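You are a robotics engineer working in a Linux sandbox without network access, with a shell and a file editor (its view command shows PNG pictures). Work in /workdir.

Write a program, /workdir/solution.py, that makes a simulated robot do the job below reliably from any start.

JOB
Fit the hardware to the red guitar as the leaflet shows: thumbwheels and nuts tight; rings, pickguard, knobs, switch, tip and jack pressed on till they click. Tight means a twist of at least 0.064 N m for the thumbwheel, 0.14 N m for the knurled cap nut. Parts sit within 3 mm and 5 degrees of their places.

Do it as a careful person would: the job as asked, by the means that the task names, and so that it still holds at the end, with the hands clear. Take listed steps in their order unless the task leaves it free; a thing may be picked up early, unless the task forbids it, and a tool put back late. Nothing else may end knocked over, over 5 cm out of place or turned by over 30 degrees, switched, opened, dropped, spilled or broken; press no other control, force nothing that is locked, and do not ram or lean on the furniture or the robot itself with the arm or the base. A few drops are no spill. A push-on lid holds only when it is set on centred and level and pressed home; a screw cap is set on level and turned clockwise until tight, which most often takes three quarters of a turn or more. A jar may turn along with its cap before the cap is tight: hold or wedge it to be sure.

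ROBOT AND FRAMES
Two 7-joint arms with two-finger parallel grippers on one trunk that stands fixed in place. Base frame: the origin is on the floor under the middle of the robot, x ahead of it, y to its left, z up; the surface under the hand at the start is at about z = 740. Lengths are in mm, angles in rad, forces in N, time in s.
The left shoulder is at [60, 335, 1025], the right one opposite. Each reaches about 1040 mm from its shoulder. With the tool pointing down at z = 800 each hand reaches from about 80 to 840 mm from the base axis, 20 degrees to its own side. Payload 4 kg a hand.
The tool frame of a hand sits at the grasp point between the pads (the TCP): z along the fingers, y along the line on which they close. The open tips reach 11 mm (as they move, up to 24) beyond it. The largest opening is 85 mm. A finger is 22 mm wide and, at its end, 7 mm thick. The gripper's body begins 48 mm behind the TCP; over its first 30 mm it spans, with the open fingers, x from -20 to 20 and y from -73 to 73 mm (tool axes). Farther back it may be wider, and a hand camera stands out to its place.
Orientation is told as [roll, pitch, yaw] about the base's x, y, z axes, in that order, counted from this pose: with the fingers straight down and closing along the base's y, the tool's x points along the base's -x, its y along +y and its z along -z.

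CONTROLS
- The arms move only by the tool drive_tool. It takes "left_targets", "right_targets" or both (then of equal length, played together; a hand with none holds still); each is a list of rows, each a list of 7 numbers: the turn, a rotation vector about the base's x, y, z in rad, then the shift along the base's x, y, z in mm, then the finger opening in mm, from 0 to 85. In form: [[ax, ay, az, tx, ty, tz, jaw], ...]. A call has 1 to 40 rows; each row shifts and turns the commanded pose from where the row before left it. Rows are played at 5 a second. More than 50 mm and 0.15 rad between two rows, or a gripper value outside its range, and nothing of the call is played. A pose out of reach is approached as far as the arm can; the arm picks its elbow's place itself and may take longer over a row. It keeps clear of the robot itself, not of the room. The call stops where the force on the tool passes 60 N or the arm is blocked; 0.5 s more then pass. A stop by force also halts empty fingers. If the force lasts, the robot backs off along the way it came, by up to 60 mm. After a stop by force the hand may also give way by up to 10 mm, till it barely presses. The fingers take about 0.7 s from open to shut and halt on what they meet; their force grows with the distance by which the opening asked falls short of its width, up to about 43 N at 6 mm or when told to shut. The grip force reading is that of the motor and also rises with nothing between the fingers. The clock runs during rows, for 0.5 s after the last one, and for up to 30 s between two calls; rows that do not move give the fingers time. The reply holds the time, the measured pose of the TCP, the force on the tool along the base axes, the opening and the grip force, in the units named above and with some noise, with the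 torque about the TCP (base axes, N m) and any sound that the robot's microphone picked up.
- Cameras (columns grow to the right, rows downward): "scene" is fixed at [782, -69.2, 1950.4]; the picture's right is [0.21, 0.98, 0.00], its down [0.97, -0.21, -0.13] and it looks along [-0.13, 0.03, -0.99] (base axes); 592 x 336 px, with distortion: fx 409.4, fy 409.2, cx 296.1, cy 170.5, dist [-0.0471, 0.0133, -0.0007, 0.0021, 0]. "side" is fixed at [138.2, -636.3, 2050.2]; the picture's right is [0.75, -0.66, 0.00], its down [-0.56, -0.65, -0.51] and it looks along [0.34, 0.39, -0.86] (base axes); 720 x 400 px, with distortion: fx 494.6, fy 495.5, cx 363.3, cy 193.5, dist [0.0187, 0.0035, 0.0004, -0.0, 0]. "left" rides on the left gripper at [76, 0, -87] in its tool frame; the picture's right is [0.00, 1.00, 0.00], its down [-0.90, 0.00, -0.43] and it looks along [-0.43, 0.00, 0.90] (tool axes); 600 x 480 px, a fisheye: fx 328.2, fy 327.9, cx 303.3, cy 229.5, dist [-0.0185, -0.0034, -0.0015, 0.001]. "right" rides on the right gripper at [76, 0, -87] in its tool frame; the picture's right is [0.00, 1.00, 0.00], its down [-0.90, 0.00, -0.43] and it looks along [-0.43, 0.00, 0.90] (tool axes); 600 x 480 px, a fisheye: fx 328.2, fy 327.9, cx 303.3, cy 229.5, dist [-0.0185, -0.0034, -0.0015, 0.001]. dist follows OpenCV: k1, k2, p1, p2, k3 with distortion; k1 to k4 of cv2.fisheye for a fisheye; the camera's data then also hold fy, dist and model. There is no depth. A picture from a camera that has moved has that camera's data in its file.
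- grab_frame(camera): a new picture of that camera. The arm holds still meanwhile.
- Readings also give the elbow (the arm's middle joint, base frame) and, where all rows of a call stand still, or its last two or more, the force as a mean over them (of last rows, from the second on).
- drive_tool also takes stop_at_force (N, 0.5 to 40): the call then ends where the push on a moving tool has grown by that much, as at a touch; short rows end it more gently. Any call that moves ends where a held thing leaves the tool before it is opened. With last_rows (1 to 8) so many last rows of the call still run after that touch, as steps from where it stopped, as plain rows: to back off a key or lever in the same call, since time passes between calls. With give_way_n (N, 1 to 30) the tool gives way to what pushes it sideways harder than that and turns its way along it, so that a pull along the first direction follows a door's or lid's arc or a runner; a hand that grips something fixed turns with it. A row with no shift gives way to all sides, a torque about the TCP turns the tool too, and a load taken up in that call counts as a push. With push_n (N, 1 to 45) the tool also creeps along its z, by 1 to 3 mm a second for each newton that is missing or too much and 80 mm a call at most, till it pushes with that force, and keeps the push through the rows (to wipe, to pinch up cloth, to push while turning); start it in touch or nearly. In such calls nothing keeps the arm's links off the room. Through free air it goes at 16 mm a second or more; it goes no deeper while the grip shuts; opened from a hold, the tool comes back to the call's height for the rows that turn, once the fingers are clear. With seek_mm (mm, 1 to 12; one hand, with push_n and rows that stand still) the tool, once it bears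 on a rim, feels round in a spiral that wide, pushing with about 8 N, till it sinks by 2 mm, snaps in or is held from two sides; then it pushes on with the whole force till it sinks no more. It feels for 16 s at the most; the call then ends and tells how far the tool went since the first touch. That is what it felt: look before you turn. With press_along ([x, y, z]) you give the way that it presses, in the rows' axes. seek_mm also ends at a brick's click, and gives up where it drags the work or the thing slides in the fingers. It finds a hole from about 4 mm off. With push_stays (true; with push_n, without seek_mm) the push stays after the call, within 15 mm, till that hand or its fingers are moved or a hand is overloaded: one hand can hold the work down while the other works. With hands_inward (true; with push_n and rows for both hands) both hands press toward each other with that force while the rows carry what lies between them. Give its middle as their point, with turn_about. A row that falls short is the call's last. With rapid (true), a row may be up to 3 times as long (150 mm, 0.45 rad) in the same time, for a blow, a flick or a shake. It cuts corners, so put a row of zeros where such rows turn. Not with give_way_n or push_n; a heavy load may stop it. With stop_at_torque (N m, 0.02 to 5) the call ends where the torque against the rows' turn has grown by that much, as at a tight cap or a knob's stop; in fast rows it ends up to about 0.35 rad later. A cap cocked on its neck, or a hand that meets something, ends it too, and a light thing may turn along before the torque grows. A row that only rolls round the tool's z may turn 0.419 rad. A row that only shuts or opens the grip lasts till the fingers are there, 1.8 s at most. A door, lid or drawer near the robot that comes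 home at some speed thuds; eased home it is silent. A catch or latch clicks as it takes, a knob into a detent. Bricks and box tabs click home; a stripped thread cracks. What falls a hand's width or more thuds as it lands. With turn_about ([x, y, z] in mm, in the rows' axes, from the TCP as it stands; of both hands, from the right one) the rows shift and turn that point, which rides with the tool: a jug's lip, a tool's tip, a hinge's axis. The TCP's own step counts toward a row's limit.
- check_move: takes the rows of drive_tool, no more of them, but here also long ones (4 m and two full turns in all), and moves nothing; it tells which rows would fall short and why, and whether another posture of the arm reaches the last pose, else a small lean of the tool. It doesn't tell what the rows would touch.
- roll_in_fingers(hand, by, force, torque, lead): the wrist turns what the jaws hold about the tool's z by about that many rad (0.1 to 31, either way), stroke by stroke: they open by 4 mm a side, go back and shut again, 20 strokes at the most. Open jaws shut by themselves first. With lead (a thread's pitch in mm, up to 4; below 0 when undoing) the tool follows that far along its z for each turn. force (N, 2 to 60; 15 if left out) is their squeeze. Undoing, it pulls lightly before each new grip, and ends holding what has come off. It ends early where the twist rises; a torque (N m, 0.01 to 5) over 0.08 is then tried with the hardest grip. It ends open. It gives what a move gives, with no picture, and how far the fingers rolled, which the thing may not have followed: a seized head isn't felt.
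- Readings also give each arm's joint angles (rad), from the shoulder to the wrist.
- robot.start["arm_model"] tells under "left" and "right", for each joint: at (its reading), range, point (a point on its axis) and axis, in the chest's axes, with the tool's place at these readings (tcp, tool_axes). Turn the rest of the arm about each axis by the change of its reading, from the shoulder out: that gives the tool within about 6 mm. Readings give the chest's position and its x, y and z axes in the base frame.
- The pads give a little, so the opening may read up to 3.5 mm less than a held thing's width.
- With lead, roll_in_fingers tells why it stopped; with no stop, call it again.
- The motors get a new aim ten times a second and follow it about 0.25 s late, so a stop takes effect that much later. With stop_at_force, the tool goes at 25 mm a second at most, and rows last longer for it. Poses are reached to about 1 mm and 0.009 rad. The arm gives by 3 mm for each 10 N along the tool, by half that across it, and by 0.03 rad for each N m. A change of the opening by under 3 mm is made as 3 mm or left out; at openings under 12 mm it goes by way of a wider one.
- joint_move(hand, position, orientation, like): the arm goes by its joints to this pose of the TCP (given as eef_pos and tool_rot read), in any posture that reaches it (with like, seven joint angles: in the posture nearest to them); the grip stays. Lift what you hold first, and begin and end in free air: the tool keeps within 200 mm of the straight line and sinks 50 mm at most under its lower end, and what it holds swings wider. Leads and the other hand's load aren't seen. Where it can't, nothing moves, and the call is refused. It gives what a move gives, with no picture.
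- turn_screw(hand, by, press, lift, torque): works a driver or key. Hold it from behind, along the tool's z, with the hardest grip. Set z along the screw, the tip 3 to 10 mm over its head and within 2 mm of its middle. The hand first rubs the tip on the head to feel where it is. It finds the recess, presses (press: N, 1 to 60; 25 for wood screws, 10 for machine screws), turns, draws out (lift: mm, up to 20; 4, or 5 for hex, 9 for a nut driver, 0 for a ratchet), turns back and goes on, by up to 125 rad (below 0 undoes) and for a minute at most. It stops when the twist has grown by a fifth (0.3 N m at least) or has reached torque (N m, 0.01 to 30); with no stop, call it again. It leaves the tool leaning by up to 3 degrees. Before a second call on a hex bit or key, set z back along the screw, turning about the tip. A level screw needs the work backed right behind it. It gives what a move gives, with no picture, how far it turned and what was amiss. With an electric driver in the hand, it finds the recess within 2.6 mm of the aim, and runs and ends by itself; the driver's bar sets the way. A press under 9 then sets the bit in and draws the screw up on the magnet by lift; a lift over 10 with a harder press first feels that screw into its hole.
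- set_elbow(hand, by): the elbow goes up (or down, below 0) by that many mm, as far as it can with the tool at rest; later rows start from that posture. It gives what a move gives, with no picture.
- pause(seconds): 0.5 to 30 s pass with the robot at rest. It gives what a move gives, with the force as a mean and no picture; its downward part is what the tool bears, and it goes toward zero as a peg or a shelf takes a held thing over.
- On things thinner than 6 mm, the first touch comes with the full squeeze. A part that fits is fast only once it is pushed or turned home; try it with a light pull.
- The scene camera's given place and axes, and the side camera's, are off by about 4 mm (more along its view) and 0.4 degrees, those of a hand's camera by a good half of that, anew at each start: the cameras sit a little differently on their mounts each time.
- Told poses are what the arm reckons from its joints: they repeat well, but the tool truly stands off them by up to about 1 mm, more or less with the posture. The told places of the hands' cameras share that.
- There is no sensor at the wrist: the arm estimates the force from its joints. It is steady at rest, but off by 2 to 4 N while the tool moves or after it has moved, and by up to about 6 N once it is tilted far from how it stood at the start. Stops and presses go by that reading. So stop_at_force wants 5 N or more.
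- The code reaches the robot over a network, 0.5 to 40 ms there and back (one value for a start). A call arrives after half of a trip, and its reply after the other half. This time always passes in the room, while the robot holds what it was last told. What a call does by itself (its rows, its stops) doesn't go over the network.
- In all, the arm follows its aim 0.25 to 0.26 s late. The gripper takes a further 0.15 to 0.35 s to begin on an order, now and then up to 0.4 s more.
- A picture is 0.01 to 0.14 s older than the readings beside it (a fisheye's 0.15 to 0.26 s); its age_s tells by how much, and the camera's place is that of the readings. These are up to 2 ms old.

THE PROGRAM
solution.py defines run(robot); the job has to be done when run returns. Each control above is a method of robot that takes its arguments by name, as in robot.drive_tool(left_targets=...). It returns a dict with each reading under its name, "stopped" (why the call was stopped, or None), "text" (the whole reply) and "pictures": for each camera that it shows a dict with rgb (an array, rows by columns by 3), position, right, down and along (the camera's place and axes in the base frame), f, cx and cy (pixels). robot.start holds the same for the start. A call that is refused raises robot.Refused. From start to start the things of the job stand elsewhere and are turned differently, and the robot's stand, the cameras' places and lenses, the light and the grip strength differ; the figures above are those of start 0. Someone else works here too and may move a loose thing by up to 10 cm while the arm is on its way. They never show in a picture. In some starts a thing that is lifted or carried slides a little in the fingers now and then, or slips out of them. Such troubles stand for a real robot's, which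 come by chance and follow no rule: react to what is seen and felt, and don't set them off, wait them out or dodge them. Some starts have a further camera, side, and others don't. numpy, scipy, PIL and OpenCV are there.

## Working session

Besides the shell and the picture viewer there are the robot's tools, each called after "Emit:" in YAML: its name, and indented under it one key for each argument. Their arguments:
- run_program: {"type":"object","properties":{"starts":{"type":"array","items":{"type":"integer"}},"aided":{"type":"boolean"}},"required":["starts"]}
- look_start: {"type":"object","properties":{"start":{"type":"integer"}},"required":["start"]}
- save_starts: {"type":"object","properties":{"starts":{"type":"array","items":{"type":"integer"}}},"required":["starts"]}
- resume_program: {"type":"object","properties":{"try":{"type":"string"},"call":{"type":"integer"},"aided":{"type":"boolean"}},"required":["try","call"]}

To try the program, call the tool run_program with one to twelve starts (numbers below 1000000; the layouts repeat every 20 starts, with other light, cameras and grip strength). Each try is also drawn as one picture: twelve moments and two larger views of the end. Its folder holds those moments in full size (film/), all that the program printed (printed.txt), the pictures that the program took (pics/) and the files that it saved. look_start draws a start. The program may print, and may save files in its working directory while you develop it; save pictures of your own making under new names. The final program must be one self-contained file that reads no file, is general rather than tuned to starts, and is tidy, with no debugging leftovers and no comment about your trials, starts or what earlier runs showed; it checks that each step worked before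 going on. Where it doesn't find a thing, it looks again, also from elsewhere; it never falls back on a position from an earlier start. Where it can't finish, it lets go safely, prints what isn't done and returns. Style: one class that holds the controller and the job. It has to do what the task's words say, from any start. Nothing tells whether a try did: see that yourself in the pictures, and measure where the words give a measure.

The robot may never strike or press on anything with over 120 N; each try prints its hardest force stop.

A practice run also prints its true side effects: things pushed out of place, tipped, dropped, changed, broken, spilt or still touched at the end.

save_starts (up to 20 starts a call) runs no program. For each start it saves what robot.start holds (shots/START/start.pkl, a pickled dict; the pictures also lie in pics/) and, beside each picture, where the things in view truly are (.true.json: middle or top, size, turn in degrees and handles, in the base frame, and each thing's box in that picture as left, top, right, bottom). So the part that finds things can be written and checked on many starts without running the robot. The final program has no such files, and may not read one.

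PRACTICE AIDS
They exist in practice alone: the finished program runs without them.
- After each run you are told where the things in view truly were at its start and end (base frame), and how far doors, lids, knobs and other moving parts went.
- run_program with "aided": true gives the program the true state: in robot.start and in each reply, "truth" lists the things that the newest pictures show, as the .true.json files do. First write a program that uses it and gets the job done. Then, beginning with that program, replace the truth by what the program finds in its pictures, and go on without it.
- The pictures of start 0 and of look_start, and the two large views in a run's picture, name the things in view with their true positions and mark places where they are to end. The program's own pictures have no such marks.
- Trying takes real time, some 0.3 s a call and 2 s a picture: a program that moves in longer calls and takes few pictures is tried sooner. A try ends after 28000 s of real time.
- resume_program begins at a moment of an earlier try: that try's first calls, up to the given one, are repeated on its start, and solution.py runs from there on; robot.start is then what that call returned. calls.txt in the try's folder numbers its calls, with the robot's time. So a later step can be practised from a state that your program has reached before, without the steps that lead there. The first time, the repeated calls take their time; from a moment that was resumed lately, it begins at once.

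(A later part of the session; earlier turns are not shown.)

```bash
cd /workdir && ls && wc -l src/*.py && cat build.sh
```

```text
base.py
build.sh
cal1.py
cal2.py
cal3.py
cal4.py
cal5.py
cal6.py
cam.py
corr13.pkl
dbg.py
dev.py
lg.sh
mont.py
o1.py
o10.py
o11.py
o12.py
o2.py
o3.py
o4.py
o5.py
o6.py
o7.py
o8.py
o9.py
p1.py
pics
prep.py
q1.py
q2.py
r1.py
r10.py
r11.py
r2.py
r3.py
r4.py
r5.py
r6.py
r7.py
r8.py
r9.py
runs
s1.py
shots
solution.py
src
start0
t1.py
t2.py
t3.py
v
x1.py
x2.py
x3.py
  215 src/a_geom.py
  140 src/b_see.py
  236 src/c_parts.py
   64 src/ca_tint.py
  344 src/cb_find.py
   58 src/d_arm.py
  300 src/e_plan.py
  566 src/f_job.py
 1923 total
#!/bin/bash
# ./build.sh      -> final solution.py ; ./build.sh dbg [extra.py] -> with debug wrapper
cd /workdir
cat src/a_geom.py src/b_see.py src/c_parts.py src/ca_tint.py src/cb_find.py src/d_arm.py src/e_plan.py src/f_job.py > solution.py
if [ "$1" = dbg ]; then cat dbg.py $2 >> solution.py; fi
python -m pyflakes solution.py 2>/dev/null; python -c "import ast;ast.parse(open('solution.py').read())"
```

```bash
cd /workdir && cat src/f_job.py | sed -n 1,420p
```

```text
class GuitarJob:
    """Drives one hand at a time, keeps a map of the table, and fits the parts in the leaflet's order.

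    A step that goes wrong raises RuntimeError; the part is then looked for and taken anew."""

    def __init__(self, robot):
        self.robot, self.state = robot, robot.start
        self.hand, self.aim, self.jaw = None, None, 85.0
        self.mounts = {}
        self.guitar = self.cells = self.table = self.clutter = self.free = None
        self.loose, self.fitted = [], []
        self.load = self.last_seen = None
        self.clicked = False

    # The job

    def run(self):
        try:
            self.survey()
            for number, step in enumerate(STEPS, 1):
                self.install(step)
                print(f"{number} of {len(STEPS)}: the {step.name} is fitted")
        except (RuntimeError, LookupError, self.robot.Refused) as trouble:
            print(f"Not done ({trouble}):", ", ".join(step.name for step in STEPS[len(self.fitted):]))
        self.finish()

    def install(self, step):
        """Fits one part; where it lies badly for that, it is first set down in a better way."""
        troubles, stuck = 0, False
        for _ in range(24):
            try:
                if self.load:
                    self.put_aside()
                thing = self.locate(step.name)
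                scene, seat = self.scene(thing), self.seat(step)
                plan = best_fitting(thing.name, thing.pose, seat, scene)
                if plan and not (stuck and not self.on_guitar(thing)):
                    self.take_hold(thing, plan)
                    self.clicked = not self.lift(length((thing.pose - seat)[:2, 3]) < 3)
                    if not self.clicked:
                        self.put_on(step)
                    self.confirm(step, self.pose() @ self.load.held, self.fasten(step))
                    return
                plan, stuck = plan_staging(thing.name, thing.pose, seat, scene, troubles), False
                if not plan:
                    raise RuntimeError("the hands can't get at it")
                self.take_hold(thing, plan)
                self.lift(False)
                self.set_down(plan.spot)
            except (RuntimeError, self.robot.Refused) as trouble:
                print(f"The {step.name}: {trouble}")
                troubles += 1
                stuck = troubles % 3 == 0
        raise RuntimeError(f"the {step.name} could not be fitted")

    def finish(self):
        """Sets down what is still held and takes the hand away."""
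        try:
            if self.load:
                self.put_aside()
            self.park()
        except (RuntimeError, self.robot.Refused) as trouble:
            print(f"The hand could not be cleared: {trouble}")

    # The map

    def ground(self):
        """The heights of the table, the boards and the guitar's body with what has been fitted to it."""
        def outline(points):
            return carry(self.guitar, np.pad(points, ((0, 0), (0, 1))))

        ground = fill(self.table.copy(), self.cells, outline(GUITAR_OUTLINE), TABLE + BODY)
        for hollow in (*CAVITIES.values(), NECK_POCKET):
            fill(ground, self.cells, outline(hollow), TABLE + BODY - HOLLOW)
        for part in self.fitted:
            stamp(ground, self.cells, SHAPES[part.name].solids, self.guitar @ part.pose)
        return ground

    def scene(self, but=None):
        heights = np.maximum(self.ground(), np.where(self.clutter > 0, self.clutter, -np.inf))
        stamp(heights, self.cells, POSTS + PEGS, self.guitar)
        for thing in self.loose:
            if thing is not but:
                stamp(heights, self.cells, SHAPES[thing.name].solids, thing.pose)
        return scene_of(self.cells, heights)

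    def things(self, but=None, near=None):
        """The shapes and poses of the known parts, or of those near a point."""
        things = [(SHAPES[part.name], self.guitar @ part.pose) for part in self.fitted]
        things += [(SHAPES[thing.name], thing.pose) for thing in self.loose if thing is not but]
        return [(shape, pose) for shape, pose in things if near is None or length(pose[:3, 3] - near) < shape.radius + 70]

    def enter(self, name, pose):
        """Puts a part that the hand has let go of on the map, as the one to go on with."""
        self.loose.append(SimpleNamespace(name=name, pose=settled(name, pose), sure=1.0, rivals=[], first=True))

    def on_guitar(self, thing):
        place = carry(inverse(self.guitar), middle_of(thing))
        return cv2.pointPolygonTest(GUITAR_OUTLINE.astype(np.float32), tuple(place[:2]), False) > 0

    def unfitted(self):
        return {step.name for step in STEPS[len(self.fitted):]}

    def guitar_shape(self):
        """A model of the guitar with what has been fitted to it."""
        bare = guitar_model([part.name for part in self.fitted])
        return above(joined([(bare, np.eye(4))] + [(SHAPES[part.name], part.pose) for part in self.fitted]), -0.2)

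    def carrier(self, step):
        return next((part for part in self.fitted if part.name == step.on), None)

    def seat(self, step):
        return self.guitar @ (self.carrier(step).pose @ step.seat if step.on else step.seat)

    # Looking

    def look(self):
        """A calibrated view from the working hand, which is at rest."""
        view = make_view(self.robot.grab_frame(camera=self.hand)["pictures"][self.hand])
        view.tool = self.aim = self.pose()
        place_view(view, view.tool @ self.mounts[self.hand] if self.hand in self.mounts else view.told)
        gripper_shade(view, view.tool, self.width())
        read_tints(view)
        return view

    def look_at(self, point, heading, distance):
        hands = sorted(SIDE, key=lambda hand: length(point[:2] - (60, 335 * SIDE[hand])) - 120 * (hand == self.hand))
        scene = self.scene()
        for hand in hands:
            pose = plan_view(hand, point, heading, distance, self.mounts[hand], scene)
            if pose is not None:
                self.use(hand)
                self.travel(pose)
                return self.look()
        raise RuntimeError("it is out of the cameras' reach")

    def survey(self):
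        """Looks over the table, calibrates both hand cameras, and maps the guitar, the boards and the parts."""
        for hand in ("left", "right"):
            self.use(hand)
        self.park()
        shape, views = guitar_model(), []
        for x, y in ((450, -40), (600, -40), (450, 100), (450, -180)):
            self.move(tool((x, y, 980)))
            guitar, share = find_guitar([self.look()], shape)
            if share > 0.45:
                break
        else:
            raise RuntimeError("the guitar was not found")
        for hand in ("right", "left"):
            self.use(hand)
            views += self.sweep(guitar[:2, 3])
        self.guitar, _ = find_guitar(views, shape)
        self.cells = grid(self.guitar[:2, 3] - (300, 740), self.guitar[:2, 3] + (460, 740), 2)
        self.table, self.clutter, self.free = find_ground(views, self.cells, self.guitar)
        self.discover(views, self.ground() <= TABLE + BOARD)

    def sweep(self, middle):
        """Views of the working hand's half of the table; the finger pads in them calibrate its camera."""
        side, views = SIDE[self.hand], []
        poses = [tool((x, 40 * side, 980)) for x in (450, 600)]
        poses += [tool((middle[0] + x, middle[1] + y * side, 930), 0, 0.25 * (x > 0))
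                  for x, y in ((0, 330), (-130, 330), (-130, 500), (0, 500), (130, 500), (130, 330))]
        for pose in poses:
            self.move(pose)
            views.append(self.look())
        self.move(poses[2])
        told = inverse(views[0].tool) @ views[0].told
        mount, share = camera_mount(views[2:], told, self.width())
        self.mounts[self.hand] = mount if share > 0.5 else told
        for view in views:
            place_view(view, view.tool @ self.mounts[self.hand])
            gripper_shade(view, view.tool, self.width())
            read_tints(view)
        return views

    def discover(self, views, where, sought=None):
        """Adds the parts that some views show on some cells to the map.

        Faint things and those on the guitar count only as the kind that is sought, and that kind comes first."""
        views, ground = [without(view, self.things()) for view in views], self.ground()
        for names, least in ((self.unfitted(), 0.12), ({sought}, FAINT))[:2 if sought else 1]:
            for thing, *rivals in find_parts(views, names, self.cells, ground, self.free & where, least):
                known = any(length(middle_of(other) - middle_of(thing)) < 8 for other in self.loose)
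                if not known and (thing.name == sought or not self.on_guitar(thing)):
                    thing.rivals, thing.first = rivals[:3], thing.name == sought
                    self.loose.append(thing)
                    self.clutter[shadow(self.cells, thing.name, thing.pose, 10) & self.free] = 0

    def search_near(self, name, heading):
        """Looks for a part around the place where it was last seen."""
        middle, self.last_seen = self.last_seen, None
        views = [self.look_at(middle, heading + by, 260) for by in all_round(3)]
        self.discover(views, np.linalg.norm(self.cells.places - middle[:2], axis=2) < 170, name)

    def search_table(self, name, heading, afresh):
        """Looks for a part all over the table, and perhaps maps all loose parts anew."""
        places = ((0, 100), (-130, 300), (-130, 480), (20, 480), (170, 480), (170, 300), (20, 300))
        points = [self.guitar[:3, 3] + (x, side * y, -BODY) for side in (-1, 1) for x, y in places]
        views = [self.look_at(point, heading + number, 280) for number, point in enumerate(points)]
        if afresh:
            self.loose = []
        self.discover(views, True, name)

    def locate(self, name):
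        """A loose part of a kind, seen from close by; a missing one is looked for from ever new sides."""
        def may_be(thing):
            return any(reading.name == name and reading.sure > 0.6 * thing.sure for reading in [thing] + thing.rivals)

        for number in range(6):
            if self.last_seen is not None and number % 3 < 2:
                self.search_near(name, 1.0 * number)
            elif number:
                self.search_table(name, 2.0 * number, number > 3)
            while doubted := list(filter(may_be, self.loose)):
                thing = self.inspect(max(doubted, key=lambda thing: (thing.name == name, thing.first, thing.sure)))
                if thing and thing.name == name:
                    return thing
        raise LookupError(f"no {name} is to be seen")

    def inspect(self, thing):
        """Looks at a loose thing from two sides and corrects the map; returns what lies there, if anything."""
        middle, radius = middle_of(thing), SHAPES[thing.name].radius
        outward = middle[:2] - (60, np.sign(middle[1]) * 335)
        heading = np.arctan2(*thing.pose[1::-1, 2]) if abs(thing.pose[2, 2]) < 0.7 else np.arctan2(*outward[::-1]) - PI / 2
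        views = [self.look_at(middle, heading + by, 125 + 0.8 * radius) for by in (0, PI)]
        self.loose = [other for other in self.loose if other is not thing]
        cells, ground, others = self.cells, self.ground(), self.things(near=middle)
        readings = [examine(guess.name, pose, views, cells, ground, others)
                    for guess in [thing] + thing.rivals for pose in variants(guess, guess is thing, cells, ground)]
        if max(reading.sure for reading in readings) < 0.3:
            near = np.linalg.norm(cells.places - middle[:2], axis=2) < radius + 25
            readings += sum(find_parts([without(view, others) for view in views], self.unfitted(), cells, ground, near), [])
            readings += [examine(thing.name, pose, views, cells, ground, others)
                         for pose in every_way(thing.name, middle, cells, ground)]
        readings = [reading for reading in readings
                    if reading.name == thing.name or reading.sure > 0.13 and not self.on_guitar(reading)]
        best = max(readings, key=lambda reading: reading.sure)
        if best.sure < np.clip(0.3 * thing.sure, FAINT, 0.13):
            self.last_seen = middle if thing.sure > 0.12 else None
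            return None
        best = max((reading for reading in readings if reading.name == best.name),
                   key=lambda reading: reading.sure * bore_odds(reading.name, reading.pose, views))
        if best.name == TWO_FACED and best.pose[:3, 2] @ (thing.pose[:3, 2] if thing.name == TWO_FACED else UP) < 0:
            best.pose = turned_over(best.name, best.pose)
        best.pose, best.rivals, best.first = settled(best.name, best.pose), [], thing.first
        self.report = sorted(readings, key=lambda reading: -reading.sure)
        self.loose.append(best)
        return best

    def sight_guitar(self, view, others):
        """Corrects the guitar's pose from a close view; tells whether the view shows it there."""
        shape, flat = self.guitar_shape(), level(*self.guitar[:2, 3], TABLE + BODY, yaw_of(self.guitar))
        pose, share = fit(shape, flat, [view], (0.0015, 0.0015, 0.01, 2, 2, 0.3), (5, 3, 2, 2), others)
        if share < 0.3:
            starts = [shifted(flat, (x, y, 0)) for x in (-6, 0, 6) for y in (-6, 0, 6)]
            pose, share = max((fit(shape, start, [view], (0.0015, 0.0015, 0.04, 6, 6, 0.3), (10, 6, 4, 3, 2, 2), others)
                               for start in starts), key=lambda result: result[1])
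        if share > 0.25:
            self.guitar = pose
        return share > 0.25

    def sight_load(self, view):
        """Corrects the held part's pose in the hand; tells how far it lies from where it was gripped.

        A fit from farther off counts only if it lies elsewhere in the picture and is clearly the better one."""
        load, shape = self.load, SHAPES[self.load.name]
        gripped, ends = view.tool @ load.gripped, np.vstack([(0, 0, 0), shape.middle])
        spin = 0.001 if load.hold.across is None else 0.03
        fits = [fit(shape, view.tool @ load.held, [view], (0.03, 0.03, spin, 1, 1, 0.5), (5, 4, 3, 2, 2),
                    expected=gripped)]
        shown = project(view, carry(fits[0][0], ends))
        for x, z in ((-6, -5), (-3, -2), (0, 4), (0, 8), (3, 2), (6, 5)):
            pose, share = fit(shape, view.tool @ frame((x, 0, z)) @ load.gripped, [view], (0.1, 0.1, spin, 2, 2, 2))
            if farthest(project(view, carry(pose, ends)), shown) > 4:
                fits.append((pose, share / 1.2))
        pose, share = max(fits, key=lambda result: result[1] * np.prod(
            np.add(likeness(shape, result[0], [view]), (0.1, 0.2))))
        load.held = inverse(view.tool) @ pose
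        return farthest(carry(pose, ends), carry(gripped, ends)), share

    # Handling

    def take_hold(self, thing, plan):
        """Checks from above that a part still lies there, and grips it."""
        shape, hold = SHAPES[thing.name], plan.hold
        self.use(plan.hand)
        over = shifted(thing.pose @ plan.grasp, 40 * UP)
        self.travel(shifted(over, max(8 - hand_room(self.scene(), over, 85, 85, True), 0) * UP))
        view, others = self.look(), self.things(thing, thing.pose[:3, 3])
        if examine(thing.name, thing.pose, [view], self.cells, self.ground(), others).sure < min(0.05, 0.2 * thing.sure):
            raise RuntimeError("it is no longer where it was seen")
        pose, _ = fit(shape, thing.pose, [view], (0.002, 0.002, 0.03, 1.5, 1.5, 0.1), (5, 4, 3, 2, 2), others)
        grasp = pose @ plan.grasp
        way_in = unit(UP - grasp[2, 1] * grasp[:3, 1])
        self.move(shifted(grasp, 36 * way_in), plan.opening)
        self.move(grasp, step=5, stop_at_force=9)
        if length(self.pose()[:3, 3] - grasp[:3, 3]) > 2.5:
            self.move(shifted(grasp, 36 * way_in), step=10)
            raise RuntimeError("the fingers met something on their way to it")
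        self.grip(0)
        if not hold.width - 4.5 < self.width() < plan.width + 2.5:
            self.grip(plan.opening)
            raise RuntimeError("the fingers did not close on it")
        held = squeezed(hold, pose, self.pose()) if self.width() < hold.width + 2.5 else inverse(self.pose()) @ pose
        self.load = SimpleNamespace(name=thing.name, hold=hold, held=held, gripped=held, width=self.width())
        self.loose = [other for other in self.loose if other is not thing]

    def lift(self, seated):
        """Lifts the gripped part with a light pull; tells whether it came. Only a seated one may hold fast."""
        start = self.aim
        self.move(shifted(start, 10 * UP), step=2.5, settle=0, stop_at_force=10)
        if not self.state["stopped"]:
            return True
        self.move(start, step=2.5)
        if not seated:
            self.enter(self.load.name, self.pose() @ self.load.held)
            self.let_go(8)
            raise RuntimeError("it is caught on something")
        return False

    def set_down(self, pose):
        """Lowers the held part to a pose on a flat top and lets go of it."""
        self.travel(shifted(pose @ inverse(self.load.held), 18 * UP))
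        self.sight_load(self.look())
        self.move(shifted(self.aim, -21 * UP), step=2, settle=0, stop_at_force=6)
        name, pose = self.load.name, self.pose() @ self.load.held
        self.let_go(10)
        self.enter(name, pose)

    def put_aside(self):
        """Sets the held part down on the nearest free place."""
        load, scene = self.load, self.scene()
        for lean in KINDS[load.name].lies:
            rest = laid_down(load.name, load.held, lean)
            places = [] if rest is None else spots(self.hand, load.name, load.hold, load.held, rest, scene, self.aim[:3, 3], self.hand)
            if places:
                return self.set_down(places[0])
        raise RuntimeError("there is no place to set it down")

    def let_go(self, spare):
        """Takes the push off, opens the fingers a little and draws them up."""
        width, self.load = self.width(), None
        self.ease()
        self.grip(width + spare)
        self.aim = self.pose()
        self.move(shifted(self.aim, 30 * UP), step=10, settle=0)

    def over(self, step, height):
        """The hand pose near its present one that holds the part at a height above its seat."""
        load, seat = self.load, self.seat(step)
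        repeats = KINDS[load.name].repeats
        yaw = yaw_of(inverse(seat) @ self.aim @ load.held)
        return seat @ level(0, 0, height, round(yaw / repeats) * repeats if repeats else yaw) @ inverse(load.held)

    def height(self, step):
        return (inverse(self.seat(step)) @ self.pose() @ self.load.held)[2, 3]

    def put_on(self, step):
        """Brings the held part over its seat, lines it up by sight and lowers it till it rests there."""
        fits = FITS[step.name]
        poses, costs = seatings(self.hand, step.name, self.load.held, self.seat(step), self.scene())
        self.travel(shifted(poses[costs.argmin()], (fits.entry + 10) * UP))
        for _ in range(3):
            for height in (fits.entry + 4, fits.entry + 2):
                self.line_up(step)
                self.move(self.over(step, height), step=10)
            self.move(self.over(step, fits.rest - 5), step=2, settle=0, stop_at_force=7)
            self.push(6)
            caught = fits.rest + min(0.55 * (fits.entry - fits.rest), 2) if fits.click is None else fits.entry - 2.5
            if self.height(step) > caught:
                self.push(10, seek_mm=3)
            upside_down = step.name == TWO_FACED and self.height(step) < 0.4 * fits.rest
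            if self.height(step) < caught and not upside_down:
                return
            self.ease()
            self.move(self.over(step, fits.entry + 8), step=5)
            if upside_down:
                self.load.held = self.load.gripped = turned_over(step.name, self.load.held)
                raise RuntimeError("its thread does not take this way up")
        raise RuntimeError("it does not go onto its seat")

    def line_up(self, step):
        """Sights the held part and what it goes onto in one picture."""
        view = self.look()
        slid, share = self.sight_load(view)
        if slid > 2 or share < 0.2 or abs(self.width() - self.load.width) > 2:
            raise RuntimeError("it has slid in the fingers")
        others = [(SHAPES[step.name], view.tool @ self.load.held)]
        if not self.sight_guitar(view, others):
            self.move(shifted(self.aim, 160 * UP))
            guitar, share = find_guitar([self.look()], self.guitar_shape())
            self.guitar = guitar if share > 0.35 else self.guitar
            raise RuntimeError("the guitar is no longer where it was seen")
        if step.on:
            part = self.carrier(step)
            shape = above(SHAPES[part.name], -part.pose[2, 3] - 0.2)
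            pose, share = fit(shape, self.guitar @ part.pose, [view], (0.001, 0.001, 0.004, 0.5, 0.5, 0.05), (3, 2, 2),
                              others + [thing for thing in self.things(near=self.seat(step)[:3, 3]) if thing[0] is not SHAPES[part.name]])
            if share > 0.25:
                part.pose = inverse(self.guitar) @ pose

    def fasten(self, step):
        """Makes the held part fast on its seat and lets go of it; tells whether it was felt or heard to be."""
        fits = FITS[step.name]
        if fits.torque:
            return self.screw_down(step)
        if fits.click is not None:
            return self.press_home(step)
        self.let_go(7)
        return True

    def screw_down(self, step):
        """Turns the part down its thread till it has twice stood well over the twist that makes it tight."""
        fits, seat = FITS[step.name], self.seat(step)
        rise = self.pose()[2, 3] - seat[2, 3] - self.height(step)
        to_go, stops = min(self.height(step), fits.rest), 0
        self.ease()
```

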